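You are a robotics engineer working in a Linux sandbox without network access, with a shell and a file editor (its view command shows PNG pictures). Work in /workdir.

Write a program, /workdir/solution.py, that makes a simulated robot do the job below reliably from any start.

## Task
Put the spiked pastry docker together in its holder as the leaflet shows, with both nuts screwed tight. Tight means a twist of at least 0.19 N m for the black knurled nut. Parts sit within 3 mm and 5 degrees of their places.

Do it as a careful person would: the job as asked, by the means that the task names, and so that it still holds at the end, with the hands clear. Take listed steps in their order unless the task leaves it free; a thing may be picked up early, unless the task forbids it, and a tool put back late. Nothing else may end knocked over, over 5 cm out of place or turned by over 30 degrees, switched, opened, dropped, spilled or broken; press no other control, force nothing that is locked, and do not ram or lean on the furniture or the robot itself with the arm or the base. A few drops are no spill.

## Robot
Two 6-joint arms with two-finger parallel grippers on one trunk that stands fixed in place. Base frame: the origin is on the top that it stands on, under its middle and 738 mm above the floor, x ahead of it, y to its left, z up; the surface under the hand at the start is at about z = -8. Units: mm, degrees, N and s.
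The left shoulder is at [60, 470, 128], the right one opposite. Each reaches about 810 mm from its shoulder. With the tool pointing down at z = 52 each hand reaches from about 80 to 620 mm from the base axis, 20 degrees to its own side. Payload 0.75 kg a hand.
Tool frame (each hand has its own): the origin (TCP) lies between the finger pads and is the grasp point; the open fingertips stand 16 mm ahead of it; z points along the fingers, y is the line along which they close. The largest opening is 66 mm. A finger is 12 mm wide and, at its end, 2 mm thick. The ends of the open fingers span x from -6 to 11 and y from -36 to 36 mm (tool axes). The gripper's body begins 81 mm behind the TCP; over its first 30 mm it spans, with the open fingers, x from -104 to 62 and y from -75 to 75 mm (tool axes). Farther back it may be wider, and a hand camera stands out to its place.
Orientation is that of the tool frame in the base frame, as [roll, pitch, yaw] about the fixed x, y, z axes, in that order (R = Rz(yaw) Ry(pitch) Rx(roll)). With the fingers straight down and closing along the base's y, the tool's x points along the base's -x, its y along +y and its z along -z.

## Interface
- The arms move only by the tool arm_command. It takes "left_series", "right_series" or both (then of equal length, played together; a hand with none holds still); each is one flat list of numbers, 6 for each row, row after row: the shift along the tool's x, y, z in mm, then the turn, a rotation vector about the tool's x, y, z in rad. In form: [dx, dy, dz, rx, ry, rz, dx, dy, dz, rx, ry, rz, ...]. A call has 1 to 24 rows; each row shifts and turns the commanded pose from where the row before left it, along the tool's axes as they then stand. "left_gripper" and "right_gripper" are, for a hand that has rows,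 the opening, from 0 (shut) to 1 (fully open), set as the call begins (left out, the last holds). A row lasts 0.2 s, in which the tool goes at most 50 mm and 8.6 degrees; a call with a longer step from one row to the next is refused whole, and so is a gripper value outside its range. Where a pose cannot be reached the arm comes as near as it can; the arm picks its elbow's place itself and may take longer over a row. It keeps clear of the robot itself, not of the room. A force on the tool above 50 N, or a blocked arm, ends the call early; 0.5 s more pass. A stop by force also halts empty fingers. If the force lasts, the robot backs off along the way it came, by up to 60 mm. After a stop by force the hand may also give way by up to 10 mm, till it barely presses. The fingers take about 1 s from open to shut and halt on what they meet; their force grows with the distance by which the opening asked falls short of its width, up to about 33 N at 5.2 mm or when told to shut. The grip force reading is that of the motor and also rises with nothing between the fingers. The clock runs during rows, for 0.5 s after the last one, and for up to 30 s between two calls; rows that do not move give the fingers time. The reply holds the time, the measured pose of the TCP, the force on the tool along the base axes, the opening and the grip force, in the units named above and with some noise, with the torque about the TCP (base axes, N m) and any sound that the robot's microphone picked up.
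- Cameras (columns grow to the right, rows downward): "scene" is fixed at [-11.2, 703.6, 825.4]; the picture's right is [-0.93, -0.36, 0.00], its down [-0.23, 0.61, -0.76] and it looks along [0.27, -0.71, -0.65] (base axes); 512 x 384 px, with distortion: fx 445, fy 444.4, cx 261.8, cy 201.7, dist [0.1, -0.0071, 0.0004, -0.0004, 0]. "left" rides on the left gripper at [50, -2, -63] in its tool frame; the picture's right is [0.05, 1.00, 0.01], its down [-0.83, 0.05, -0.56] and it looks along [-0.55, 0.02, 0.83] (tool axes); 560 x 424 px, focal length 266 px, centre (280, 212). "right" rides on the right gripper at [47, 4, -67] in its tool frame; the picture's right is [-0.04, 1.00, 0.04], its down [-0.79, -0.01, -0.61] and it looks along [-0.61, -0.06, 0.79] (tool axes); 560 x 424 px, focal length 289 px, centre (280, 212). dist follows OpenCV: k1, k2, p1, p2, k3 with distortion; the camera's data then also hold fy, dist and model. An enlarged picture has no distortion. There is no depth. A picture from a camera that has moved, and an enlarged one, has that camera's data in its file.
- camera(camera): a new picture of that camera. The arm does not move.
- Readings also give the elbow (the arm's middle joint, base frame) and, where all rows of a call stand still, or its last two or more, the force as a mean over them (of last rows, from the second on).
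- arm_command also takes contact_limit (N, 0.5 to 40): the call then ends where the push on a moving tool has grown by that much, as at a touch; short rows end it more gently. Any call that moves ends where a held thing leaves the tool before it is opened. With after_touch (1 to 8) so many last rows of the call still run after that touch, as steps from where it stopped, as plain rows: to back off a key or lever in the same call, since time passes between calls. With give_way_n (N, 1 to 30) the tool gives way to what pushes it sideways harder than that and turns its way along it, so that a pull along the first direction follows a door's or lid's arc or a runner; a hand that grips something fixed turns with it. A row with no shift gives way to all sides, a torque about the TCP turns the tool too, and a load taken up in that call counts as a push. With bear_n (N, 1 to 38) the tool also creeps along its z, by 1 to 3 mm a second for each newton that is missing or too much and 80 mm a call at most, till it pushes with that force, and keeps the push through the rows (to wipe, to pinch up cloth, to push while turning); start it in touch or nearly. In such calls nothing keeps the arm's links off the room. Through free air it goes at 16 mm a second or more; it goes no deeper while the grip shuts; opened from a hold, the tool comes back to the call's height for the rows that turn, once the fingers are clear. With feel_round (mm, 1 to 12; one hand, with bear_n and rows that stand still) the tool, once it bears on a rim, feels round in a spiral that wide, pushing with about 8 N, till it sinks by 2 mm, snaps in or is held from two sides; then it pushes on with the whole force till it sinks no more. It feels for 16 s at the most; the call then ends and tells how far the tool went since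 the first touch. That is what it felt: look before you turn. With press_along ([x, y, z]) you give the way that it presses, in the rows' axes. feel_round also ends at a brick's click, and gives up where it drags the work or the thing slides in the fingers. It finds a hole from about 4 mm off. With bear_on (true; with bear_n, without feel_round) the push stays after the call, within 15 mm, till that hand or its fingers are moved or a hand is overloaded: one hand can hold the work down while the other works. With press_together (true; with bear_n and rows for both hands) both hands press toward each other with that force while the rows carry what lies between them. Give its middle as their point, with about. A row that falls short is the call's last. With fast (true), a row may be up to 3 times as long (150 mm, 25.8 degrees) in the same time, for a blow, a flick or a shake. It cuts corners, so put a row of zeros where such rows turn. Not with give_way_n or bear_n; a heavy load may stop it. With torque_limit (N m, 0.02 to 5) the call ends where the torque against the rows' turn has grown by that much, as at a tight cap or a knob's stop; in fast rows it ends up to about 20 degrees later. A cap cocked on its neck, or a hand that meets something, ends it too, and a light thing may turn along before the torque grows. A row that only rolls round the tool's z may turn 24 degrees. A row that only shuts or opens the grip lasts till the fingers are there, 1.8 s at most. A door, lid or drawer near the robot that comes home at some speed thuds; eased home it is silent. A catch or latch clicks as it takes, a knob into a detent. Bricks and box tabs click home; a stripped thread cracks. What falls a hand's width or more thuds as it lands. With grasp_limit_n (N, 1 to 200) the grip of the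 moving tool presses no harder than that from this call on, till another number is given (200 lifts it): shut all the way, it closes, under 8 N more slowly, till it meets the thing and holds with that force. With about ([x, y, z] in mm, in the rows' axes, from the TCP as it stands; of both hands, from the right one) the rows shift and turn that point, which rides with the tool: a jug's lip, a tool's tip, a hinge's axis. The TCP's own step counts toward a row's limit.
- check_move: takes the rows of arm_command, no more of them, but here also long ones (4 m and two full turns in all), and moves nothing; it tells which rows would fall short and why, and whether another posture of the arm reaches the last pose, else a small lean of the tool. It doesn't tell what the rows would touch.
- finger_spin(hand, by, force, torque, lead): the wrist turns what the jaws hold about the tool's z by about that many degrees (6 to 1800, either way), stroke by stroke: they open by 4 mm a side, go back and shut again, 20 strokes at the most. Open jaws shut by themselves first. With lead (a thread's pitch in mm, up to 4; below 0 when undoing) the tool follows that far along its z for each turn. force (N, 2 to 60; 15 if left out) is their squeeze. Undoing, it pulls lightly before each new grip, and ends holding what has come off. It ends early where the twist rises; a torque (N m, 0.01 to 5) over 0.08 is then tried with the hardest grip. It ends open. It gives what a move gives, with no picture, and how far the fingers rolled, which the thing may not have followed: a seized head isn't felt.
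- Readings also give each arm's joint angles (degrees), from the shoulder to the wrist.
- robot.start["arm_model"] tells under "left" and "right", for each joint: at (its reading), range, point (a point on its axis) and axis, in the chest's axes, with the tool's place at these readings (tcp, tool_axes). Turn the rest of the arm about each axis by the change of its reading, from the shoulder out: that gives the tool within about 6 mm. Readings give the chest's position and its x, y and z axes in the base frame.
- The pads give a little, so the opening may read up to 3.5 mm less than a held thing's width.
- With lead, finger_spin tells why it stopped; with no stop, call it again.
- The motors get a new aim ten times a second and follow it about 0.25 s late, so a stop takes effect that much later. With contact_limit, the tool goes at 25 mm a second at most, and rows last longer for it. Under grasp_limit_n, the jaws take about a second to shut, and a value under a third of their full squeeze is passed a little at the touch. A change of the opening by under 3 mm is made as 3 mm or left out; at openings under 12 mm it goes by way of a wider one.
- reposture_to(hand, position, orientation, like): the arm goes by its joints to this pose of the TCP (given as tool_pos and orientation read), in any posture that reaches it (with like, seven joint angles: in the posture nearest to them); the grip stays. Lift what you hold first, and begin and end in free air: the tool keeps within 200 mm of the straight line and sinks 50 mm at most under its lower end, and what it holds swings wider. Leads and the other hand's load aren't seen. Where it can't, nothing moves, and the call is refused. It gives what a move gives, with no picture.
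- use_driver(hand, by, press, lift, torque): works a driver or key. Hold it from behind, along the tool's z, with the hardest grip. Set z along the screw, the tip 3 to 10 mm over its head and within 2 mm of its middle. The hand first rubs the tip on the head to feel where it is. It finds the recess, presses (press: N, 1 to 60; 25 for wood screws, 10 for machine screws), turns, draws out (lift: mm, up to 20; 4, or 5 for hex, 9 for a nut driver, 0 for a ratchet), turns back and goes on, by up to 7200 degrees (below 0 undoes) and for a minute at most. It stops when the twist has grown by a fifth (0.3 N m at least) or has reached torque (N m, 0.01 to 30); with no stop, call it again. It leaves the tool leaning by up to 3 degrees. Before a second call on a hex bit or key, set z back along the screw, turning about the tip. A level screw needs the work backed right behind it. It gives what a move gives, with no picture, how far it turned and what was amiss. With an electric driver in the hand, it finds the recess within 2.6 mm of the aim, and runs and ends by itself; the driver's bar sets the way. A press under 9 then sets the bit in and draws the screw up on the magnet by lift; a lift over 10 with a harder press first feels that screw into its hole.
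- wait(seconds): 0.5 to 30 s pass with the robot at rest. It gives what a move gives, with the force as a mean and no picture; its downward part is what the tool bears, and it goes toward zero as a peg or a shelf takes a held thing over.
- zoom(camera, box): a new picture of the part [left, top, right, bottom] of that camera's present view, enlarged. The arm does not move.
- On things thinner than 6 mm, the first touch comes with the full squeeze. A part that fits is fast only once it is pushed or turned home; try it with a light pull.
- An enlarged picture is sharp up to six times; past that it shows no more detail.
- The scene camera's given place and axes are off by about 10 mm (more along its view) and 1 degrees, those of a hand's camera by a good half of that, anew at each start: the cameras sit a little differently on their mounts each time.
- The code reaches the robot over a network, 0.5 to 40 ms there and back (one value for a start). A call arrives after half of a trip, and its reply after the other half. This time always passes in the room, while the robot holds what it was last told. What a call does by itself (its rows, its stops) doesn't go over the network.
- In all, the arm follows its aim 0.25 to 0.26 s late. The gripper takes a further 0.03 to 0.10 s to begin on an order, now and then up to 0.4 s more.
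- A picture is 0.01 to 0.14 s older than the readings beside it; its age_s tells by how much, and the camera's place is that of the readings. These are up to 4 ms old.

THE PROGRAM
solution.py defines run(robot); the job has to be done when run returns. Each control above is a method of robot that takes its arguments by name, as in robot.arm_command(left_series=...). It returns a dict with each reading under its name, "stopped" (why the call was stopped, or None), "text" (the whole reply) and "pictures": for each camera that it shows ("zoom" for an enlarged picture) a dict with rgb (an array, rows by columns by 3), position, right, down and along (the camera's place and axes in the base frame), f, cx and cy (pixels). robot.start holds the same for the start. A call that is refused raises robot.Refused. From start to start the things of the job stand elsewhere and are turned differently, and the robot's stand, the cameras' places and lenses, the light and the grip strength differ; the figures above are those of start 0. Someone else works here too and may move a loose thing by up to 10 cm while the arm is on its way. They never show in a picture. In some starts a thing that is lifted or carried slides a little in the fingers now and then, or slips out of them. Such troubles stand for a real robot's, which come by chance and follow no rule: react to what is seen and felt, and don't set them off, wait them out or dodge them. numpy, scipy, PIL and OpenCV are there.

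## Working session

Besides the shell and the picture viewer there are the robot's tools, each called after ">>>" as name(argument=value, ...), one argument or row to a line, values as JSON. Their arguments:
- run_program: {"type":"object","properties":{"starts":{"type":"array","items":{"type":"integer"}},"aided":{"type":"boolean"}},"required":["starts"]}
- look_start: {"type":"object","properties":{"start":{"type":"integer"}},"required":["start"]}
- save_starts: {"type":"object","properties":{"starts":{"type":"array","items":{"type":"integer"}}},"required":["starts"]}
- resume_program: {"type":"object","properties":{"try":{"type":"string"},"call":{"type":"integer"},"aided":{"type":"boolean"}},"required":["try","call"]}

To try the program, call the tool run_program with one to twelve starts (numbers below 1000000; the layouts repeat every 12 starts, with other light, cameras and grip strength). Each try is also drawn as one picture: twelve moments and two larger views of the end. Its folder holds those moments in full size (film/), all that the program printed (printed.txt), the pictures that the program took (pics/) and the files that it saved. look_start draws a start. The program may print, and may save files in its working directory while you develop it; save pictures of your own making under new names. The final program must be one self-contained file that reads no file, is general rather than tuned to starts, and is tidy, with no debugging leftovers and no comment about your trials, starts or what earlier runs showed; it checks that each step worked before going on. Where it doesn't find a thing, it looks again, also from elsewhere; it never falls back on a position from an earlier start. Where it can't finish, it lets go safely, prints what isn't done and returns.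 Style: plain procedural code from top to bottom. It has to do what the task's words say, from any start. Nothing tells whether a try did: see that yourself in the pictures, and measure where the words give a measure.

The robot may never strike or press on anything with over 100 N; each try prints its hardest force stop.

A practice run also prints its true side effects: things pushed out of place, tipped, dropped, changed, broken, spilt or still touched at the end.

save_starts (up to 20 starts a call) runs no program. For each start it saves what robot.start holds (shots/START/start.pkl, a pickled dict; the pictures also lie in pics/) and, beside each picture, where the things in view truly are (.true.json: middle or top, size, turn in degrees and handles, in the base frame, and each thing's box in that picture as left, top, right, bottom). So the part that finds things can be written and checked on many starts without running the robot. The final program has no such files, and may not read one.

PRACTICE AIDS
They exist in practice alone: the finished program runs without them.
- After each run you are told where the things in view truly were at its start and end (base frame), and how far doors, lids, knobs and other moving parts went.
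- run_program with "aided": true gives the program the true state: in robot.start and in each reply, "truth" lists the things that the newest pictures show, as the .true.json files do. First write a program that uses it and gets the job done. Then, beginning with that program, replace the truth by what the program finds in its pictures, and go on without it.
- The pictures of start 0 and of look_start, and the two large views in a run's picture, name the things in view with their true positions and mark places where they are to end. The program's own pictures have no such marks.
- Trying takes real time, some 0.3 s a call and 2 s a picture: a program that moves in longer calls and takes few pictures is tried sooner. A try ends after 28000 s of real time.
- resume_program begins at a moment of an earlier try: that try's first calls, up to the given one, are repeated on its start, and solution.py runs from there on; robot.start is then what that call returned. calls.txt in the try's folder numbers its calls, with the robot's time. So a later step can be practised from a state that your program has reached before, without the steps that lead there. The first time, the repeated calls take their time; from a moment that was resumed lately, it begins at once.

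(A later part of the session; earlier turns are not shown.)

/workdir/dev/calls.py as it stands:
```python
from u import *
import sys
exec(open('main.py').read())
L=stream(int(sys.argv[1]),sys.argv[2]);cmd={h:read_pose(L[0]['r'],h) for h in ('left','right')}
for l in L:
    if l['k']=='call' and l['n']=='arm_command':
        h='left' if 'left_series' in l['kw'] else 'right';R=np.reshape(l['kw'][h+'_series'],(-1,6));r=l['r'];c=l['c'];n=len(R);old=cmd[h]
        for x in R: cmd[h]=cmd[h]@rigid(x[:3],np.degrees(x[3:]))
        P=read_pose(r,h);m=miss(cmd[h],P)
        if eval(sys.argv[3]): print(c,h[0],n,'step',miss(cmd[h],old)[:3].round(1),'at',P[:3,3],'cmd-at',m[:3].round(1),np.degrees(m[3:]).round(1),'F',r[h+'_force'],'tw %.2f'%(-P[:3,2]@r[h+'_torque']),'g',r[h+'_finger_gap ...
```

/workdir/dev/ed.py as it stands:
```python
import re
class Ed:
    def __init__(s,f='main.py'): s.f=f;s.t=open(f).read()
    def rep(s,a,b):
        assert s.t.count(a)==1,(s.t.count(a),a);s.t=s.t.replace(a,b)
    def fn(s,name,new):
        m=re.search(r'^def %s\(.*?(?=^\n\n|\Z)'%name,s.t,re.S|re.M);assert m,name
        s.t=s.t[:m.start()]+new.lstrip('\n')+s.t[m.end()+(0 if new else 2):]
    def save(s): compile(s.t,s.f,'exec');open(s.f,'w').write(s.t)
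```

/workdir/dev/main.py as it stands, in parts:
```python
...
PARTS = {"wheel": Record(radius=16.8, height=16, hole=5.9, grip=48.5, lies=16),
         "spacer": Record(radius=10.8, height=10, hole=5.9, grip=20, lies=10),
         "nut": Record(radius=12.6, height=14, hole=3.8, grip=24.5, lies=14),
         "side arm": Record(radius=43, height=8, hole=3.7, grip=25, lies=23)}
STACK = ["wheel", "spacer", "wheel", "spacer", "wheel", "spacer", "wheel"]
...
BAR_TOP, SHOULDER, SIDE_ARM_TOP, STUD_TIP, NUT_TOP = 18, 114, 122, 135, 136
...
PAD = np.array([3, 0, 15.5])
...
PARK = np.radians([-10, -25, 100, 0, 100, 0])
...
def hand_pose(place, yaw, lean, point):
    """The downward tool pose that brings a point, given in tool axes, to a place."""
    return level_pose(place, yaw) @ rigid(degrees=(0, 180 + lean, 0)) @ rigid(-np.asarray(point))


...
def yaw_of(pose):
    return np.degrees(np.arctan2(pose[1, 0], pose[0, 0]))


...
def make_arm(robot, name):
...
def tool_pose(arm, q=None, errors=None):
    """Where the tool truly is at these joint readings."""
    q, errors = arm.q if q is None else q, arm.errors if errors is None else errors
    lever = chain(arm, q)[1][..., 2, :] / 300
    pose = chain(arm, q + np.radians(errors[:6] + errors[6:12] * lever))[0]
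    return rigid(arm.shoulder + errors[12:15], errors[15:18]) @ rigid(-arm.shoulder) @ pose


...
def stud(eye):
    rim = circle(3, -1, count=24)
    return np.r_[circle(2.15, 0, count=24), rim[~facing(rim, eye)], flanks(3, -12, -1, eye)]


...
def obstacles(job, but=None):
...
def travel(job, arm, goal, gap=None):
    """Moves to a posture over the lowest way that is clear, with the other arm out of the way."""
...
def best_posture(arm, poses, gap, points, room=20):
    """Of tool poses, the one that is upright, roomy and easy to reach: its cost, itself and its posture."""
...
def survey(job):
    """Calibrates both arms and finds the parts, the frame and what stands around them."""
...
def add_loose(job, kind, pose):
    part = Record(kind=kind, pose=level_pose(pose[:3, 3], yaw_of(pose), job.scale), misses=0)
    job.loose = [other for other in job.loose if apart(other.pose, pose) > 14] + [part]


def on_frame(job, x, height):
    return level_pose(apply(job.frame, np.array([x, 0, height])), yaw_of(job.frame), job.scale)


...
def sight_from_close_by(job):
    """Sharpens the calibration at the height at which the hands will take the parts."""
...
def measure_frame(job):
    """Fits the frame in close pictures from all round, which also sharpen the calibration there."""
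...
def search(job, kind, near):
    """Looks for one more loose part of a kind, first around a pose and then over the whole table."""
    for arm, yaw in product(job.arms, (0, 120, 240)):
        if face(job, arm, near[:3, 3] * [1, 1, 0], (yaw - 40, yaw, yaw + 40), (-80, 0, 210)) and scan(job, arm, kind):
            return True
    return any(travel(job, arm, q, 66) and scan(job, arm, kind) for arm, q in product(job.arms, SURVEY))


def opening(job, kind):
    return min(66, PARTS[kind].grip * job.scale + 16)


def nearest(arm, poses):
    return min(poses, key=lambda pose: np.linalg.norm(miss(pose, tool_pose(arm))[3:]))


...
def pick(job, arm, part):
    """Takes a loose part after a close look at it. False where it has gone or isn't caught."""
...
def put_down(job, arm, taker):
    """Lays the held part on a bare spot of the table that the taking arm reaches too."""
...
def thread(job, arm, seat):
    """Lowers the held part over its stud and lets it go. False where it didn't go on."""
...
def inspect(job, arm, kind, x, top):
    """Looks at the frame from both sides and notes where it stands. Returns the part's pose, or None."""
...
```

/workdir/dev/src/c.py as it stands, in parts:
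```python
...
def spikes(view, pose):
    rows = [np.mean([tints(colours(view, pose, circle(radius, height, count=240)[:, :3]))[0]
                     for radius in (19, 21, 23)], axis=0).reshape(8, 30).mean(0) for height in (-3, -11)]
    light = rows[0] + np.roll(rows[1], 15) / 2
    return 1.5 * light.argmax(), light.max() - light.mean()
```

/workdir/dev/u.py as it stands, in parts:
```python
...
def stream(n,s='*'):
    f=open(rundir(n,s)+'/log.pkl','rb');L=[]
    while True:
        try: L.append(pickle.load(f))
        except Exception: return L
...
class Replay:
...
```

View /workdir/dev/a.png

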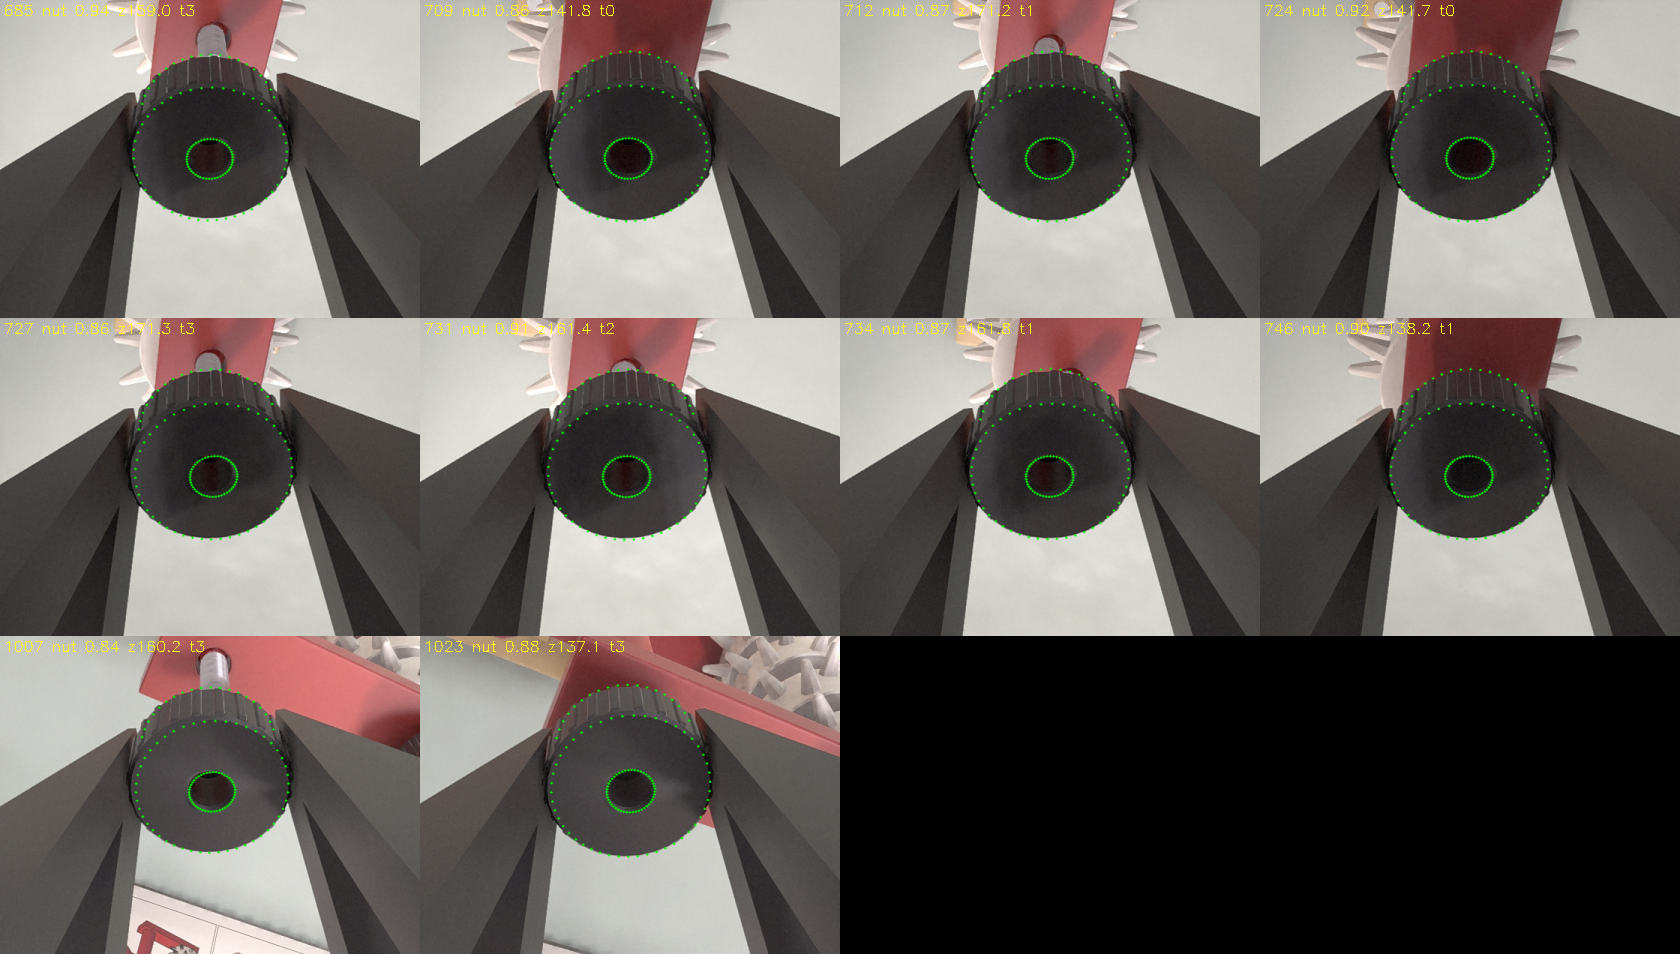

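```bash
cd /workdir/dev && python calls.py 21 4 "1015<=c<=1024" | cut -c1-150;echo; python calls.py 21 6 "686<=c<=695 or 914<=c<=923" | cut -c1-150; echo; python calls.py 21 7 "726<=c<=735 or 1008<=c<=1017" | cut -c1-150
```

```text
1015 r 1 step [ 0.2  0.3 -2. ] at [311.6 -91.9 140.8] cmd-at [-0.3 -1.5  1.6] [ 0.6 -0.1 -0.1] F [4.3, 5.6, 1.5] tw -0.09 g 23.8 
1016 r 1 step [ 0.3  0.4 -2. ] at [312.  -91.7 140.5] cmd-at [-0.4 -1.3 -0.1] [ 0.3  0.1 -0.3] F [3.3, 5.1, 5.4] tw -0.10 g 23.8 
1017 r 1 step [-0.   0.2 -2. ] at [311.8 -91.7 140.6] cmd-at [-0.2 -1.1 -2.2] [ 0.3  0.1 -0.5] F [2.8, 3.3, 5.6] tw -0.10 g 23.8 
1018 r 1 step [ 0.1  0.2 -2. ] at [313.1 -91.  139.9] cmd-at [-1.4 -1.6 -3.5] [-0.   0.4 -0.6] F [2.8, 4.3, 1.8] tw -0.05 g 23.8 
1019 r 1 step [-0.9 -0.3 -1.6] at [312.2 -92.3 139.4] cmd-at [-1.4 -0.6 -4.6] [-0.6  0.7 -0.7] F [-1.9, -3.4, 0.5] tw 0.03 g 23.8 
1020 r 1 step [-0.2  0.6 -1.9] at [312.4 -92.  139.4] cmd-at [-1.7 -0.3 -6.4] [-0.5  0.7 -0.8] F [-0.4, -0.1, 2.7] tw 0.05 g 23.8 
1021 r 1 step [-0.3  0.4 -1.8] at [312.3 -91.3 137.6] cmd-at [-1.9 -0.6 -6.4] [-0.4  0.8 -0.8] F [0.7, 0.5, 2.7] tw 0.10 g 23.8 
1022 r 1 step [-0.2 -0.1 -1.3] at [313.  -92.  135.5] cmd-at [-2.8  0.1 -5.6] [-0.4  0.9 -0.6] F [2.8, 3.0, 4.1] tw 0.07 g 23.8 
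1024 r 1 step [0. 0. 0.] at [312.1 -91.7 135.3] cmd-at [-1.9 -0.2 -5.4] [-0.4  0.6 -0.6] F [-1.0, -0.8, 1.2] tw -0.03 g 39.6 

686 r 1 step [-0.6 -0.3 -1.1] at [282.9 -55.4 152.2] cmd-at [-0.4 -2.2  2.4] [ 0.   0.9 -0.7] F [0.6, 0.9, 1.0] tw 0.01 g 24.0 
687 r 1 step [-0.2 -0.3  0. ] at [282.6 -56.1 151.7] cmd-at [-0.4 -1.8  2.9] [ 0.   0.9 -0.4] F [-0.5, -1.0, 1.6] tw -0.01 g 23.9 
688 r 1 step [-0.   0.1 -2. ] at [282.7 -55.5 151.4] cmd-at [-0.5 -2.3  1.2] [ 0.   0.8 -0.1] F [0.7, -1.1, 2.0] tw -0.04 g 23.9 
689 r 1 step [-0.1 -0.3 -2. ] at [282.7 -56.2 149.2] cmd-at [-0.6 -1.9  1.4] [ 0.2  0.8 -0.1] F [1.0, 0.3, 2.2] tw -0.04 g 23.9 
690 r 1 step [-0.1  0.2 -2. ] at [282.4 -55.6 147.5] cmd-at [-0.3 -2.2  1.1] [ 0.1  0.8 -0.1] F [0.6, 0.4, 3.4] tw -0.05 g 23.9 
691 r 1 step [ 0.1 -0.2 -2. ] at [282.1 -55.7 145.1] cmd-at [ 0.1 -2.4  1.5] [ 0.1  0.6 -0.1] F [1.0, 2.1, 1.5] tw -0.04 g 23.9 
692 r 1 step [ 0.3 -0.1 -2. ] at [282.  -55.6 143.7] cmd-at [ 0.5 -2.6  0.9] [ 0.1  0.5 -0.2] F [0.6, 1.0, 2.4] tw -0.06 g 23.9 
693 r 1 step [ 0.4 -0.2 -2. ] at [282.3 -55.5 141.2] cmd-at [ 0.7 -2.8  1.4] [-0.1  0.4 -0.3] F [0.4, 1.2, 2.6] tw -0.05 g 23.9 
695 r 1 step [0. 0. 0.] at [282.5 -55.7 140.8] cmd-at [ 0.5 -2.6  1.8] [ 0.1  0.5 -0.3] F [-0.4, -0.5, 3.2] tw -0.02 g 39.8 
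914 r 1 step [-0.2  0.  -2. ] at [ 279.4 -116.9  149.6] cmd-at [ 2.5 -4.3  6.1] [ 0.5  0.2 -1.3] F [2.8, 5.5, 1.6] tw -0.03 g 24.5 
915 r 1 step [-0.1  0.  -2. ] at [ 279.4 -117.1  147.4] cmd-at [ 2.4 -4.1  6.3] [ 0.4  0.3 -1.3] F [3.3, 4.6, 1.1] tw 0.07 g 24.5 
916 r 1 step [-0.1  0.1 -2. ] at [ 279.6 -116.9  146.1] cmd-at [ 2.1 -4.1  5.6] [ 0.4  0.4 -1.4] F [3.0, 4.5, 1.6] tw 0.03 g 24.5 
917 r 1 step [-0.2  0.  -2. ] at [ 279.5 -117.4  145.2] cmd-at [ 1.9 -3.6  4.5] [ 0.3  0.4 -1.3] F [2.6, 4.1, 1.5] tw -0.01 g 24.5 
918 r 1 step [-0.1  0.4 -2. ] at [ 279.9 -116.8  144.4] cmd-at [ 1.4 -3.9  3.4] [ 0.2  0.6 -1.2] F [1.5, 2.1, 3.1] tw 0.05 g 24.5 
919 r 1 step [-0.4 -0.1 -2. ] at [ 279.8 -117.   142.9] cmd-at [ 1.1 -3.7  2.9] [ 0.2  0.8 -1.1] F [1.7, 2.8, 1.1] tw 0.01 g 24.5 
920 r 1 step [-0.3  0.1 -1.3] at [ 279.7 -117.3  141.7] cmd-at [ 0.9 -3.3  2.7] [ 0.3  0.8 -1.1] F [1.6, 3.1, 1.6] tw 0.03 g 24.5 
921 r 1 step [-0.3  0.3 -1.2] at [ 280.  -116.7  141.1] cmd-at [ 0.3 -3.7  2.2] [ 0.1  1.  -1. ] F [0.8, 2.4, 1.1] tw 0.06 g 24.5 
923 r 1 step [0. 0. 0.] at [ 279.5 -116.3  141.1] cmd-at [ 0.8 -4.1  2.2] [ 0.   0.8 -0.9] F [-0.2, 0.4, 0.9] tw 0.09 g 40.6 

726 r 2 step [1.2 0.2 5.9] at [291.9  30.8 157.2] cmd-at [ 1.  -2.8 10.3] [ 1.8 -0.8  0.1] F [-5.9, -12.0, -2.9] tw 0.03 g 25.2 
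727 r 1 step [ 2.6  2.6 -2.9] at [293.1  33.6 152.9] cmd-at [ 2.4 -3.  11.7] [ 1.7 -0.7  0.2] F [-5.6, -11.9, -3.3] tw -0.01 g 25.2 
728 r 1 step [1.4 0.3 0. ] at [295.9  36.4 146.1] cmd-at [ 1.  -5.4 18.5] [ 2.2 -0.9  0.2] F [2.0, 9.2, 1.6] tw -0.03 g 25.2 
729 r 2 step [-0.6 -2.   7.3] at [294.6  32.9 156.9] cmd-at [ 1.7 -3.9 15. ] [ 1.6 -0.7  0.3] F [-1.0, -1.2, -1.1] tw -0.06 g 25.2 
730 r 1 step [ 0.5  1.  -3.4] at [295.1  34.3 158.5] cmd-at [ 1.7 -4.3 10. ] [ 1.5 -0.7  0.3] F [-1.7, -2.6, -0.3] tw -0.02 g 25.2 
731 r 1 step [-0.1 -0.5 -2.2] at [295.7  35.5 144.1] cmd-at [ 1.  -6.  22.2] [ 2.4 -1.   0.3] F [4.9, 12.4, 1.4] tw -0.03 g 25.2 
732 r 1 step [-0.4 -1.  -1.2] at [295.4  34.8 143.7] cmd-at [ 0.9 -6.4 21.4] [ 2.1 -0.9  0.3] F [4.8, 13.1, 1.9] tw -0.02 g 25.2 
733 r 1 step [-0.2 -0.5 -1.6] at [295.   34.7 141.9] cmd-at [ 1.2 -6.8 21.6] [ 1.9 -0.9  0.2] F [6.0, 14.5, 2.3] tw -0.05 g 25.2 
735 r 1 step [0. 0. 0.] at [295.7  32.7 141.9] cmd-at [ 0.5 -4.8 21.6] [ 2.4 -0.7  0.3] F [5.5, 12.7, 1.6] tw -0.03 g 41.1 
1008 r 1 step [ 0.5  0.1 -2. ] at [294.3 -27.8 155. ] cmd-at [-1.  -4.4  7.6] [ 1.2 -0.4  0.1] F [1.4, 3.6, 2.9] tw 0.03 g 25.5 
1009 r 1 step [-1.7 -1.6 -1.6] at [291.8 -29.9 154. ] cmd-at [-0.2 -3.9  7. ] [ 1.3 -0.2  0.1] F [-1.9, -2.6, -0.2] tw -0.01 g 25.5 
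1010 r 1 step [ 0.3  0.1 -2. ] at [291.6 -29.9 153.2] cmd-at [ 0.3 -3.9  5.8] [ 1.4 -0.3  0.1] F [-1.5, -3.5, 0.6] tw -0.07 g 25.5 
1011 r 1 step [ 0.4  0.1 -2. ] at [291.8 -29.3 152. ] cmd-at [ 0.5 -4.4  5.1] [ 1.2 -0.4  0.1] F [-0.1, 1.8, 3.3] tw -0.08 g 25.5 
1012 r 1 step [ 0.3 -0.4 -2. ] at [292.1 -29.5 148.4] cmd-at [ 0.5 -4.6  6.7] [ 1.2 -0.3  0.2] F [0.8, 3.1, 1.9] tw 0.04 g 25.5 
1013 r 1 step [ 0.1 -0.2 -2. ] at [292.4 -29.5 147. ] cmd-at [ 0.2 -4.8  6.1] [ 1.1 -0.4  0.2] F [1.8, 2.8, 2.8] tw 0.03 g 25.5 
1014 r 1 step [-0.1 -0.2 -2. ] at [292.1 -29.7 143.2] cmd-at [ 0.4 -4.8  7.9] [ 1.  -0.3  0.3] F [2.1, 5.6, 1.9] tw 0.00 g 25.5 
1015 r 1 step [ 0.1 -0.1 -1.7] at [291.2 -29.5 141.1] cmd-at [ 1.3 -5.1  8.3] [ 1.  -0.4  0.2] F [2.2, 6.2, 3.7] tw -0.04 g 25.5 
1017 r 1 step [0. 0. 0.] at [291.5 -29.8 140.9] cmd-at [ 1.  -4.8  8.5] [ 1.1 -0.3  0.2] F [0.1, 2.3, 1.1] tw -0.03 g 41.3 
```

```bash
cd /workdir/dev && cat > e1.py <<'E'
from ed import Ed
e=Ed()
e.rep('''SHIFTS = [''','''LEANS = (0, 12, -12, 24, -24)
SHIFTS = [''')
e.rep('''                       [(-117, 0, -140), (-40, 26, -96)]])''','''                       [(-117, 0, -140), (-40, 26, -96)], [(28, 0, -73), (60, 15, -45)]])''')
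e.rep('''(np.median(free) + 5 if free else 15)''','''(max(2, np.median(free)) + 5 if free else 15)''')
e.rep('''cost += 30 * max(0, 0.9 - q[2])''','''cost += 80 * max(0, 0.9 - q[2])''')
e.fn('grasps','''
def grasps(job, part, lean):
    """The tool poses that can take a part. A wheel is taken by two of its upper spikes."""
    foot = part.pose[:3, 3] - [0, 0, PARTS[part.kind].height * job.scale]
    step = {"wheel": 45, "side arm": 180}.get(part.kind, 15)
    return [hand_pose(foot + [0, 0, 1.5 + abs(lean) / 10], yaw_of(part.pose) + yaw, lean, PAD)
            for yaw in range(0, 360, step)]
''')
e.fn('best_grasp','''
def best_grasp(job, arm, part, lean):
    return best_posture(arm, grasps(job, part, lean), opening(job, part.kind), obstacles(job, but=part))
''')
e.rep('def pick(job, arm, part):','def pick(job, arm, part, lean):')
e.rep('best_grasp(job, arm, part)[2]','best_grasp(job, arm, part, lean)[2]')
e.rep('nearest(arm, grasps(job, part))','nearest(arm, grasps(job, part, lean))')
e.fn('reach_cost','''
def reach_cost(job, arm, kind, seat, lean):
    """How awkward it is for an arm to bring such a part over its stud."""
    place = np.r_[seat[:2, 3], (STUD_TIP + 10) * job.scale]
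    poses = [hand_pose(place, yaw_of(seat) + yaw, lean, PAD) for yaw in range(0, 360, 180 if kind == "side arm" else 45)]
    return best_posture(arm, poses, opening(job, kind), job.fixed)[0]
''')
e.rep('held[2, 3] < entry[2, 3] - 3 and','held[2, 3] < entry[2, 3] - 4 and')
e.fn('mount','''
def choose(job, kind, seat):
    """The handiest arm, part and lean, and the arm that is to take the part anew where this grasp can't seat it."""
    ways = list(product(job.arms, LEANS))
    costs = np.array([reach_cost(job, arm, kind, seat, lean) for arm, lean in ways])
    if np.isinf(costs.min()):
        raise RuntimeError("the frame is out of reach")
    handover, taker = costs.min() + 45, ways[costs.argmin()][0]
    choices = [((best_grasp(job, arm, part, lean)[0] + 20) * (1 + part.misses) + min(cost, handover),
                arm, part, lean, taker if cost > handover else None)
               for (arm, lean), cost in zip(ways, costs) for part in job.loose if part.kind == kind]
    return min(choices, key=lambda choice: choice[0])[1:]


def mount(job, kind, x, top):
    """Brings one part of a kind onto the frame, with its top at that height."""
    for _ in range(12):
        seat = on_frame(job, x, top)
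        if not any(part.kind == kind for part in job.loose) and not search(job, kind, seat):
            break
        arm, part, lean, taker = choose(job, kind, seat)
        if not pick(job, arm, part, lean):
            continue
        if taker is None and arm.gap > 4 and thread(job, arm, seat):
            pose = inspect(job, arm, kind, x, top)
            if pose is None:
                search(job, kind, seat)
            elif pose[2, 3] - seat[2, 3] > (10 if kind == "nut" else 3):
                add_loose(job, kind, pose)
            else:
                job.mounted.append(Record(kind=kind, pose=seat))
                return
            continue
        put_down(job, arm, taker or arm)
        if arm.load is not None:
            if arm.gap > 4:
                break
            arm.load = None
            search(job, kind, tool_pose(arm))
    raise RuntimeError(f"a {kind} couldn't be put on")
''')
e.rep('''        survey(job)
        measure_frame(job)''','''        survey(job)
        sight_from_close_by(job)
        measure_frame(job)''')
e.rep('''    for arm in job.arms:
        if arm.load is not None:
            put_down(job, arm, arm)
        travel(job, arm, PARK)''','''    for arm in job.arms:
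        with suppress(robot.Refused):
            if arm.load is not None:
                put_down(job, arm, arm)
            travel(job, arm, PARK)''')
e.save()
E
python e1.py && cat main.py src/hook.py > ../solution.py && cat > t12.py <<'E'
from u import *
import time
exec(open('main.py').read())
def job_from(run,s,k=1):
    L=stream(run,s);R=Replay(L);J=[l for l in L if l['k']=='job'][k]['job']
    job=Record(arms=[make_arm(R,n) for n in('right','left')],sightings=[],scale=J['scale'],frame=J['frame'],loose=[Record(**p) for p in J['loose']],mounted=[Record(**p) for p in J['mounted']],fixed=J['fixed'],clutter=J['clutter'])
    for a,e in zip(job.arms,J['errors']): a.errors=e
    return job
if __name__=='__main__':
  for s in (4,6,7):
    job=job_from(21,s)
    for kind,x,top in [(k,0,BAR_TOP+h) for k,h in zip(STACK,np.cumsum([PARTS[k].height for k in STACK]))]+[('side arm',30,122),('nut',0,136),('nut',60,136)]:
        t=time.time();arm,part,lean,taker=choose(job,kind,on_frame(job,x,top))
        print(s,kind,arm.name,part.pose[:2,3].round(),lean,taker and taker.name,'%.0f %.0f'%(best_grasp(job,arm,part,lean)[0],reach_cost(job,arm,kind,on_frame(job,x,top),lean)),'%.1fs'%(time.time()-t))
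        job.loose=[p for p in job.loose if p is not part]
E
python t12.py
```

```text
4 wheel right [ 195. -245.] 0 None 0 0 0.6s
4 spacer right [ 165. -175.] 0 None 0 0 1.0s
4 wheel right [247.  45.] 0 None 1 0 0.5s
4 spacer right [130.  40.] 0 None 2 0 0.5s
4 wheel right [236. -49.] 0 None 24 0 0.4s
4 spacer right [ 530. -219.] -24 None 54 24 0.2s
4 wheel left [377. 131.] -12 None 12 12 0.3s
4 side arm right [ 196. -340.] 0 None 0 1 0.1s
4 nut right [109.  85.] 0 None 0 0 0.8s
4 nut right [406. -47.] 0 None 1 0 0.4s
6 wheel right [ 146. -159.] 0 None 0 0 0.7s
6 spacer right [132.  22.] 0 None 0 0 1.2s
6 wheel right [ 213. -311.] 0 None 1 0 0.5s
6 spacer right [407. -55.] 0 None 0 0 1.0s
6 wheel left [208. 164.] 12 None 12 26 0.4s
6 spacer right [331.  28.] 0 None 3 0 0.6s
6 wheel left [334. 118.] 12 None 12 26 0.3s
6 side arm right [ 213. -402.] 0 None 1 1 0.1s
6 nut right [ 374. -152.] 0 None 0 0 0.5s
6 nut right [ 338. -267.] 0 None 2 0 0.2s
7 wheel left [258. 249.] 0 None 0 0 0.7s
7 spacer left [375. 187.] 0 None 0 0 0.8s
7 wheel left [118. -74.] 0 None 0 0 0.5s
7 spacer right [ 146. -189.] 0 None 1 23 0.5s
7 wheel left [408.  50.] 0 None 18 0 0.4s
7 spacer right [ 197. -236.] 0 None 1 23 0.4s
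7 wheel right [ 275. -416.] 0 None 0 23 0.3s
7 side arm right [ 201. -137.] 0 None 24 2 0.1s
7 nut right [ 294. -255.] 0 None 0 23 0.7s
7 nut right [387. -65.] 0 None 1 0 0.5s
```

>>> run_program(
  starts=[36,37,38,39],
  aided=true,
)

```text
start 36: the program ran to its end; ended at 664 s after 698 calls; force stops 0; side effects: none; picture: runs/022_start36/film.png
truly, at the start (base frame, mm): spiked wheel middle [225.0, -403.0, 0.0], turned 76.0 degrees; blue spacer middle [336.0, -254.0, -3.0], turned -163.0 degrees; spiked wheel middle [99.0, -237.0, 0.0], turned 112.0 degrees; blue spacer middle [207.0, 19.0, -3.0], turned 54.0 degrees; spiked wheel middle [364.0, -15.0, 0.0], turned 102.0 degrees; blue spacer middle [431.0, 96.0, -3.0], turned 160.0 degrees; spiked wheel middle [283.0, -336.0, 0.0], turned -93.0 degrees; side arm middle [147.0, -348.0, 12.0], turned 127.0 degrees; black knurled nut middle [393.0, -312.0, -1.0], turned -46.0 degrees; black knurled nut middle [114.0, -84.0, -1.0], turned -104.0 degrees; chestnut paste roll middle [413.0, 432.0, 14.0], turned -34.0 degrees; paste board middle [413.0, 432.0, -5.0], turned -34.0 degrees; clear barrel middle [335.0, 373.0, 17.0], turned -63.0 degrees; red seal ring middle [315.0, 455.0, -5.0]; docker frame middle [288.0, -195.0, 60.0], turned -92.0 degrees; piston middle [422.0, 327.0, 33.0], turned -104.0 degrees
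truly, at the end (base frame, mm): spiked wheel middle [290.0, -114.0, 65.0], turned -9.0 degrees; spiked wheel middle [290.0, -115.0, 17.0], turned 170.0 degrees; blue spacer middle [289.0, -114.0, 29.0], turned 156.0 degrees; spiked wheel middle [289.0, -114.0, 41.0], turned -144.0 degrees; blue spacer middle [289.0, -115.0, 77.0], turned 144.0 degrees; spiked wheel middle [290.0, -115.0, 90.0], turned -85.0 degrees; side arm middle [147.0, -348.0, 12.0], turned 127.0 degrees; black knurled nut middle [393.0, -312.0, -1.0], turned -46.0 degrees; black knurled nut middle [114.0, -84.0, -1.0], turned -104.0 degrees; catch cup middle [229.0, 503.0, 3.0], turned -60.0 degrees; red seal ring middle [315.0, 455.0, -5.0]; press base middle [309.0, 620.0, 86.0], turned -92.0 degrees; clear barrel middle [335.0, 373.0, 17.0], turned -63.0 degrees; chestnut paste roll middle [413.0, 432.0, 14.0], turned -34.0 degrees; paste board middle [413.0, 432.0, -5.0], turned -34.0 degrees; perforated die middle [199.0, 362.0, 7.0], turned -79.0 degrees
Not finished: a side arm couldn't be put on. On the frame: wheel, spacer, wheel, spacer, wheel, spacer, wheel.

start 37: the program crashed; ended at 753 s after 747 calls; force stops 0; side effects: none; picture: runs/022_start37/film.png
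truly, at the start (base frame, mm): spiked wheel middle [519.0, 122.0, 0.0], turned 174.0 degrees; spiked wheel middle [348.0, 161.0, 0.0], turned -149.0 degrees; blue spacer middle [229.0, 51.0, -3.0], turned 77.0 degrees; spiked wheel middle [221.0, -117.0, 0.0], turned -29.0 degrees; blue spacer middle [248.0, -337.0, -3.0], turned 173.0 degrees; spiked wheel middle [267.0, 136.0, 0.0], turned -66.0 degrees; side arm middle [129.0, -282.0, 11.0], turned -176.0 degrees; black knurled nut middle [265.0, 24.0, -1.0], turned -139.0 degrees; black knurled nut middle [90.0, -167.0, -1.0], turned 178.0 degrees; docker frame middle [288.0, -151.0, 68.0], turned -97.0 degrees; docker leaflet middle [572.0, -194.0, 121.0], turned -99.0 degrees; brass thumb nut middle [364.0, 283.0, -2.0], turned -85.0 degrees; brass thumb nut middle [313.0, 351.0, -2.0], turned -55.0 degrees; guide bush middle [232.0, 349.0, 0.0], turned -86.0 degrees; clear barrel middle [380.0, 389.0, 16.0], turned -105.0 degrees; short rest middle [142.0, -281.0, -1.0], turned -105.0 degrees
truly, at the end (base frame, mm): spiked wheel middle [299.0, -61.0, 47.0], turned 136.0 degrees; spiked wheel middle [300.0, -60.0, 74.0], turned 135.0 degrees; blue spacer middle [300.0, -60.0, 60.0], turned -145.0 degrees; spiked wheel middle [299.0, -60.0, 19.0], turned -72.0 degrees; spiked wheel middle [300.0, -61.0, 102.0], turned -75.0 degrees; side arm middle [296.0, -93.0, 117.0], turned -97.0 degrees; black knurled nut middle [265.0, 24.0, -1.0], turned -139.0 degrees; black knurled nut middle [299.0, -60.0, 134.0], turned 97.0 degrees; docker frame middle [289.0, -152.0, 68.0], turned -97.0 degrees; docker leaflet middle [572.0, -194.0, 121.0], turned -99.0 degrees; catch cup middle [250.0, 505.0, 2.0], turned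 -94.0 degrees; perforated die middle [242.0, 422.0, 7.0], turned -67.0 degrees; red seal ring middle [353.0, 486.0, -5.0]; clear barrel middle [380.0, 389.0, 16.0], turned -105.0 degrees; short rest middle [142.0, -281.0, -1.0], turned -105.0 degrees; chestnut paste roll middle [463.0, 484.0, 13.0], turned -97.0 degrees
Traceback (most recent call last):
  File "solution.py", line 1168, in run
    try: _run(_Proxy(robot))
         ~~~~^^^^^^^^^^^^^^^
  File "solution.py", line 1109, in run
    screw(job, x)
    ~~~~~^^^^^^^^
  File "solution.py", line 1147, in f
    try: r=g(*a,**k)
           ~^^^^^^^^
  File "solution.py", line 1147, in f
    try: r=g(*a,**k)
           ~^^^^^^^^
  File "solution.py", line 1069, in screw
    arm = min(job.arms, key=lambda each: reach_cost(job, each, "nut", seat))
  File "solution.py", line 1069, in <lambda>
    arm = min(job.arms, key=lambda each: reach_cost(job, each, "nut", seat))
                                         ~~~~~~~~~~^^^^^^^^^^^^^^^^^^^^^^^^
TypeError: reach_cost() missing 1 required positional argument: 'lean'

start 38: the program ran to its end; ended at 576 s after 601 calls; force stops 0; side effects: none; picture: runs/022_start38/film.png
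truly, at the start (base frame, mm): spiked wheel middle [363.0, -65.0, 6.0], turned 164.0 degrees; blue spacer middle [314.0, -565.0, 3.0], turned -79.0 degrees; spiked wheel middle [381.0, -183.0, 6.0], turned -52.0 degrees; blue spacer middle [145.0, -304.0, 3.0], turned 147.0 degrees; spiked wheel middle [182.0, -392.0, 6.0], turned -170.0 degrees; blue spacer middle [190.0, -201.0, 3.0], turned -172.0 degrees; spiked wheel middle [312.0, 77.0, 6.0], turned -80.0 degrees; side arm middle [267.0, -505.0, 16.0], turned -66.0 degrees; black knurled nut middle [187.0, -30.0, 5.0], turned 48.0 degrees; black knurled nut middle [180.0, -131.0, 5.0], turned 125.0 degrees; docker frame middle [295.0, -264.0, 70.0], turned -94.0 degrees; press base middle [308.0, 564.0, 92.0], turned -153.0 degrees; catch cup middle [280.0, 397.0, 9.0], turned -87.0 degrees; chestnut paste roll middle [437.0, 419.0, 21.0], turned -69.0 degrees; clear barrel middle [310.0, 316.0, 24.0], turned -106.0 degrees; red seal ring middle [363.0, 376.0, 1.0]
truly, at the end (base frame, mm): spiked wheel middle [301.0, -179.0, 24.0], turned -99.0 degrees; blue spacer middle [301.0, -178.0, 88.0], turned -113.0 degrees; spiked wheel middle [302.0, -179.0, 49.0], turned -103.0 degrees; spiked wheel middle [182.0, -392.0, 6.0], turned -170.0 degrees; spiked wheel middle [302.0, -178.0, 75.0], turned -163.0 degrees; side arm middle [267.0, -505.0, 16.0], turned -66.0 degrees; black knurled nut middle [187.0, -30.0, 5.0], turned 48.0 degrees; black knurled nut middle [180.0, -131.0, 5.0], turned 125.0 degrees; press base middle [308.0, 564.0, 92.0], turned -153.0 degrees; short rest middle [258.0, -503.0, 5.0], turned -119.0 degrees; catch cup middle [280.0, 397.0, 9.0], turned -87.0 degrees; chestnut paste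 roll middle [437.0, 419.0, 21.0], turned -69.0 degrees; red seal ring middle [363.0, 376.0, 1.0]; clear barrel middle [310.0, 316.0, 24.0], turned -106.0 degrees; paste board middle [437.0, 419.0, 0.0], turned -69.0 degrees; docker frame middle [295.0, -263.0, 70.0], turned -94.0 degrees
Not finished: a wheel couldn't be put on. On the frame: wheel, spacer, wheel, spacer, wheel, spacer.

start 39: the program ran to its end; ended at 1095 s after 1141 calls; force stops 0; side effects: none; picture: runs/022_start39/film.png
truly, at the start (base frame, mm): spiked wheel middle [242.0, 126.0, 7.0], turned -13.0 degrees; blue spacer middle [208.0, -204.0, 4.0], turned 39.0 degrees; spiked wheel middle [396.0, -35.0, 7.0], turned 167.0 degrees; blue spacer middle [377.0, -166.0, 4.0], turned -47.0 degrees; spiked wheel middle [388.0, 115.0, 7.0], turned 119.0 degrees; blue spacer middle [269.0, 38.0, 4.0], turned 14.0 degrees; spiked wheel middle [286.0, -27.0, 7.0], turned 33.0 degrees; side arm middle [187.0, -292.0, 19.0], turned 171.0 degrees; black knurled nut middle [194.0, -76.0, 6.0], turned 70.0 degrees; black knurled nut middle [333.0, -450.0, 6.0], turned -15.0 degrees; docker frame middle [328.0, -176.0, 69.0], turned -88.0 degrees; brass thumb nut middle [373.0, 265.0, 6.0], turned -83.0 degrees; brass thumb nut middle [294.0, 326.0, 6.0], turned -72.0 degrees; short rest middle [194.0, -285.0, 7.0], turned -107.0 degrees; guide bush middle [240.0, 315.0, 9.0], turned -107.0 degrees; round knob middle [483.0, 291.0, 13.0], turned -74.0 degrees
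truly, at the end (base frame, mm): spiked wheel middle [325.0, -92.0, 99.0], turned 129.0 degrees; spiked wheel middle [325.0, -92.0, 25.0], turned 42.0 degrees; spiked wheel middle [325.0, -92.0, 74.0], turned 81.0 degrees; spiked wheel middle [324.0, -92.0, 49.0], turned 171.0 degrees; side arm middle [325.0, -122.0, 113.0], turned 92.0 degrees; black knurled nut middle [335.0, -116.0, 123.0], turned 27.0 degrees; black knurled nut middle [333.0, -450.0, 6.0], turned -15.0 degrees; clear barrel middle [314.0, 400.0, 26.0], turned -101.0 degrees; red seal ring middle [317.0, 504.0, 2.0]; chestnut paste roll middle [398.0, 454.0, 22.0], turned -103.0 degrees; catch cup middle [195.0, 508.0, 10.0], turned -120.0 degrees; perforated die middle [211.0, 390.0, 15.0], turned -114.0 degrees; paste board middle [398.0, 454.0, 2.0], turned -103.0 degrees; piston middle [394.0, 364.0, 44.0], turned -122.0 degrees; press base middle [264.0, 682.0, 87.0], turned -82.0 degrees; brass thumb nut middle [294.0, 326.0, 6.0], turned -72.0 degrees
Not finished: a nut couldn't be put on. On the frame: wheel, spacer, wheel, spacer, wheel, spacer, wheel, side arm.
```

```bash
cd /workdir/dev && python sum.py 22
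```

```text
===== 36 | scale 0.93 frame <287.0 -114.0 0.0 y-90 t0.0 s0.934> 90  10 | scale 0.94 frame <288.3 -114.1 -0.0 y-91 t0.4 s0.935> 112 10
 227 mount wheel 0 34: pick r 99.5 -237.7 16.0 thread L L insp <288.8 -113.8 30.8 t3.5
 279 mount spacer 0 44: pick r 205.2 19.6 10.0 thread L L insp <288.3 -112.5 40.7 t2.7
 345 mount wheel 0 60: pick r 362.2 -13.7 16.0 thread L L insp <288.1 -112.3 56.2 t1.5
 401 mount spacer 0 70: pick r 336.3 -252.7 10.0 thread L L insp <288.7 -112.5 65.4 t3.2
 463 mount wheel 0 86: pick r 226.5 -401.6 16.0 thread L L insp <289.0 -113.4 80.8 t0.9
 513 mount spacer 0 96: pick l 427.9 97.6 10.0 put_down pick r 130.0 -5.0 9.4 thread L L insp <288.5 -114.6 89.7 t2.3
 597 mount wheel 0 112: pick r 283.8 -334.9 16.0 thread L L insp <288.9 -114.3 104.2 t0.9
 638 mount side arm 30.0 122: pick r 147.3 -347.8 23.0 [639 row 14 (row 14: the arm would meet the robot's body; short by 13.0 mm and 0.0 degrees)] travel!640 FAIL@640 pick r 147.3 -347.8 23.0 [643 row 2 (row 2: the arm would meet the robot's body; short by 4.0 mm and 0.0 degrees)] lower!643 [ -0.49 -0.37 -24.02] FAIL@644 pick r 147.1 -348.8 21.5 [647 row 1 (row 1: the arm would meet the robot's body; short by 5.0 mm and 0.0 degrees)] lower!647 [ 0.56 0.26 -25.7 ] FAIL@648 pick r 147.3 -349.1 21.5 [651 row 2 (row 2: the arm would meet the robot's body; short by 5.0 mm and 0.0 degrees)] lower!651 [ 0.44 -0.92 -24.67] FAIL@652 pick r 147.1 -348.9 21.5 [655 row 2 (row 2: the arm would meet the robot's body; short by 5.0 mm and 0.0 degrees)] lower!655 [ -0.63 0.26 -24.2 ] FAIL@656 pick r 147.4 -348.6 21.5 [659 row 1 (row 1: the arm would meet the robot's body; short by 5.0 mm and 0.0 degrees)] lower!659 [ 1.47 0.47 -27.23] FAIL@660 pick r 147.5 -349.1 21.5 [663 row 1 (row 1: the arm would meet the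 robot's body; short by 4.0 mm and 0.0 degrees)] lower!663 [ -0.87 0.48 -24.46] FAIL@664 pick r 147.3 -348.8 21.5 [667 row 2 (row 2: the arm would meet the robot's body; short by 5.0 mm and 0.0 degrees)] lower!667 [ -0.63 -0.13 -23.41] FAIL@668 pick r 147.7 -348.8 21.5 [671 row 2 (row 2: the arm would meet the robot's body; short by 5.0 mm and 0.0 degrees)] lower!671 [ 0.05 -0.08 -22.99] FAIL@672 pick r 147.6 -348.6 21.5 [675 row 1 (row 1: the arm would meet the robot's body; short by 3.0 mm and 0.0 degrees)] lower!675 [ 1.33 -0.98 -24.81] FAIL@676 pick r 147.5 -348.9 21.5 [679 row 2 (row 2: the arm would meet the robot's body; short by 6.0 mm and 0.0 degrees)] lower!679 [ -0.27 -0.91 -23.2 ] FAIL@680 pick r 147.4 -348.8 21.5 [683 row 1 (row 1: the arm would meet the robot's body; short by 3.0 mm and 0.0 degrees)] lower!683 [ 0.19 -0.55 -23.63] FAIL@684  687 cpu 32.98
===== 37 | scale 1.07 frame <296.5 -60.1 0.0 y-94 t0.0 s1.068> 80  10 | scale 1.07 frame <300.7 -61.0 -0.3 y-96 t0.4 s1.068> 105 10
 219 mount wheel 0 34: pick r 222.6 -118.0 16.0 thread L lower!260 [ 1.14 -1.23 -37.77] lower!267 [ 3.6 0.59 -38.85] L insp <299.7 -59.7 36.1 t1.7
 288 mount spacer 0 44: pick r 249.9 -338.1 10.0 thread L L insp <300.6 -59.8 47.3 t2.7
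 340 mount wheel 0 60: pick l 520.0 123.3 16.0 thread L L insp <299.7 -59.8 64.0 t1.5
 405 mount spacer 0 70: pick r 230.0 50.4 10.0 thread L L insp <301.0 -59.3 74.4 t2.4
 465 mount wheel 0 86: pick l 348.5 161.4 16.0 thread L L insp <301.5 -59.7 91.2 t0.9
 527 mount spacer 0 96: pick r 186.8 -456.0 10.0 [530 row 17 (row 17: the arm would meet the robot's body; short by 4.0 mm and 0.0 degrees)] travel!531 FAIL@531 pick r 186.8 -456.0 10.0 thread L lower!551 [ 3.91 5.18 -1.79] L L lower!581 [ 1.71 1.25 -30.98] lower!587 [ 0.72 -0.87 -35.08] lower!593 [ 0.17 1.22 -31.27] lower!599 [ -0.62 0.21 -30.9 ] lower!605 [ 0.36 0.26 -31.24] L insp <301.4 -60.9 102.3 t2.4
 614 mount wheel 0 112: pick l 267.0 136.3 16.0 thread L L insp <300.5 -61.0 118.8 t0.6
 667 mount side arm 30.0 122: pick r 131.4 -284.0 23.0 thread L L insp <296.5 -93.1 129.6 t2.2
 708 mount nut 0 136: pick r 91.2 -168.7 14.0 thread L L insp <300.4 -60.6 150.3 t0.9
 747 screw 0:  747 cpu 31.94
===== 38 | scale 0.99 frame <302.1 -177.7 0.0 y-92 t0.0 s0.989> 86  10 | scale 0.99 frame <305.8 -178.0 -0.1 y-94 t0.4 s0.991> 110 10
 235 mount wheel 0 34: pick r 367.2 -63.7 16.0 thread L L insp <305.1 -178.3 33.3 t2.2
 289 mount spacer 0 44: pick r 148.9 -302.9 10.0 search FAIL@296 pick r 56.4 -295.3 9.9 thread L L insp <305.9 -177.2 44.1 t2.9
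 347 mount wheel 0 60: pick r 186.0 -391.1 16.0 [348 row 16 (row 16: the arm would meet the robot's body; short by 20.0 mm and 0.0 degrees)] travel!348 FAIL@348 pick r 384.3 -181.7 16.0 thread L L insp <305.8 -177.8 58.9 t1.0
 405 mount spacer 0 70: pick r 193.8 -199.8 9.9 thread L L insp <306.4 -177.2 68.9 t2.6
 470 mount wheel 0 86: pick r 315.5 78.0 16.0 thread L L insp <305.8 -176.9 84.3 t1.7
 521 mount spacer 0 96: pick r 317.6 -563.8 10.0 thread L L insp <304.6 -176.9 94.7 t2.6
 574 mount wheel 0 112: pick r 186.0 -391.1 16.0 [575 row 15 (row 15: the arm would meet the robot's body; short by 15.0 mm and 0.0 degrees)] travel!575 FAIL@575 pick r 186.0 -391.1 16.0 [576 row 3 (row 3: the arm would meet the robot's body; short by 16.0 mm and 0.0 degrees)] travel!576 FAIL@576 pick r 186.0 -391.1 16.0 [577 row 3 (row 3: the arm would meet the robot's body; short by 16.0 mm and 0.0 degrees)] travel!577 FAIL@577 pick r 186.0 -391.1 16.0 [578 row 3 (row 3: the arm would meet the robot's body; short by 16.0 mm and 0.0 degrees)] travel!578 FAIL@578 pick r 186.0 -391.1 16.0 [579 row 3 (row 3: the arm would meet the robot's body; short by 16.0 mm and 0.0 degrees)] travel!579 FAIL@579 pick r 186.0 -391.1 16.0 [580 row 3 (row 3: the arm would meet the robot's body; short by 16.0 mm and 0.0 degrees)] travel!580 FAIL@580 pick r 186.0 -391.1 16.0 [581 row 3 (row 3: the arm would meet the robot's body; short by 16.0 mm and 0.0 degrees)] travel!581 FAIL@581 pick r 186.0 -391.1 16.0 [582 row 3 (row 3: the arm would meet the robot's body; short by 11.0 mm and 0.0 degrees)] travel!582 FAIL@582 pick r 186.0 -391.1 16.0 [583 row 3 (row 3: the arm would meet the robot's body; short by 14.0 mm and 0.0 degrees)] travel!583 FAIL@583 pick r 186.0 -391.1 16.0 [584 row 3 (row 3: the arm would meet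 the robot's body; short by 14.0 mm and 0.0 degrees)] travel!584 FAIL@584 pick r 186.0 -391.1 16.0 [585 row 3 (row 3: the arm would meet the robot's body; short by 14.0 mm and 0.0 degrees)] travel!585 FAIL@585 pick r 186.0 -391.1 16.0 [586 row 3 (row 3: the arm would meet the robot's body; short by 14.0 mm and 0.0 degrees)] travel!586 FAIL@586  588 cpu 32.75
===== 39 | scale 0.96 frame <320.0 -94.3 0.0 y-86 t0.0 s0.964> 113 10 | scale 0.96 frame <325.2 -94.9 -0.4 y-89 t0.5 s0.964> 138 10
 248 mount wheel 0 34: pick r 394.8 -37.3 16.0 thread L L insp <324.7 -93.8 32.2 t1.3
 313 mount spacer 0 44: pick r 206.0 -205.1 10.0 thread L L insp <324.3 -93.6 42.1 t2.4
 383 mount wheel 0 60: pick r 285.0 -28.5 16.0 thread L L insp <324.5 -94.1 57.1 t2.4
 449 mount spacer 0 70: pick r 268.6 36.4 10.0 thread L lower!491 [ -1.85 -0.29 -50.8 ] lower!497 [ 1.84 2.67 -52.32] L insp <324.2 -94.2 67.0 t1.3
 522 mount wheel 0 86: pick l 387.4 113.0 16.0 put_down pick r 130.0 -5.0 15.4 thread L L insp <324.9 -93.6 82.4 t1.0
 614 mount spacer 0 96: pick r 375.2 -167.1 10.0 thread L L insp <324.8 -93.6 92.2 t2.1
 666 mount wheel 0 112: pick l 242.2 124.9 16.0 put_down lower!698 [ 0.1 0.67 -2.58] pick r 130.0 5.0 15.4 thread L L insp <324.1 -93.6 107.5 t1.2
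 763 mount side arm 30.0 122: pick r 185.0 -291.9 23.0 thread L L insp <323.7 -123.7 116.9 t1.4
 819 mount nut 0 136: pick r 330.2 -450.4 14.0 settle!837 [ 0.18 -4.09 0.63] FAIL@838 pick r 193.1 -76.6 14.0 thread L lower!865 [-0.03 -0.51 -2.36] L insp None search FAIL@947 pick r 330.4 -451.0 13.5 settle!966 [-0.17 -2.32 0.14] FAIL@967 pick r 331.3 -451.4 13.5 settle!985 [-6.07 -7.47 -0.3 ] FAIL@986 pick r 331.3 -451.5 13.5 settle!1004 [-6.34 -6.67 -0.11] FAIL@1005 pick r 331.3 -451.4 13.5 settle!1023 [ 0.44 -3.81 0.91] FAIL@1024 pick r 331.5 -451.4 13.5 settle!1042 [-0.86 -3.49 -0.25] FAIL@1043 pick r 331.3 -451.2 13.5 settle!1062 [ 0.13 -3.8 -0.34] FAIL@1063 pick r 331.4 -451.4 13.5 settle!1081 [-1.21 -3.72 0.96] FAIL@1082 pick r 331.4 -451.4 13.5 settle!1100 [-5.68 -6.88 -1.07] FAIL@1101 pick r 331.5 -451.4 13.5 settle!1119 [-7.6 -6.95 -1.15] FAIL@1120 pick r 331.5 -451.3 13.5 settle!1138 [ 0.53 -3.57 2.23] FAIL@1139  1141 cpu 50.54
```

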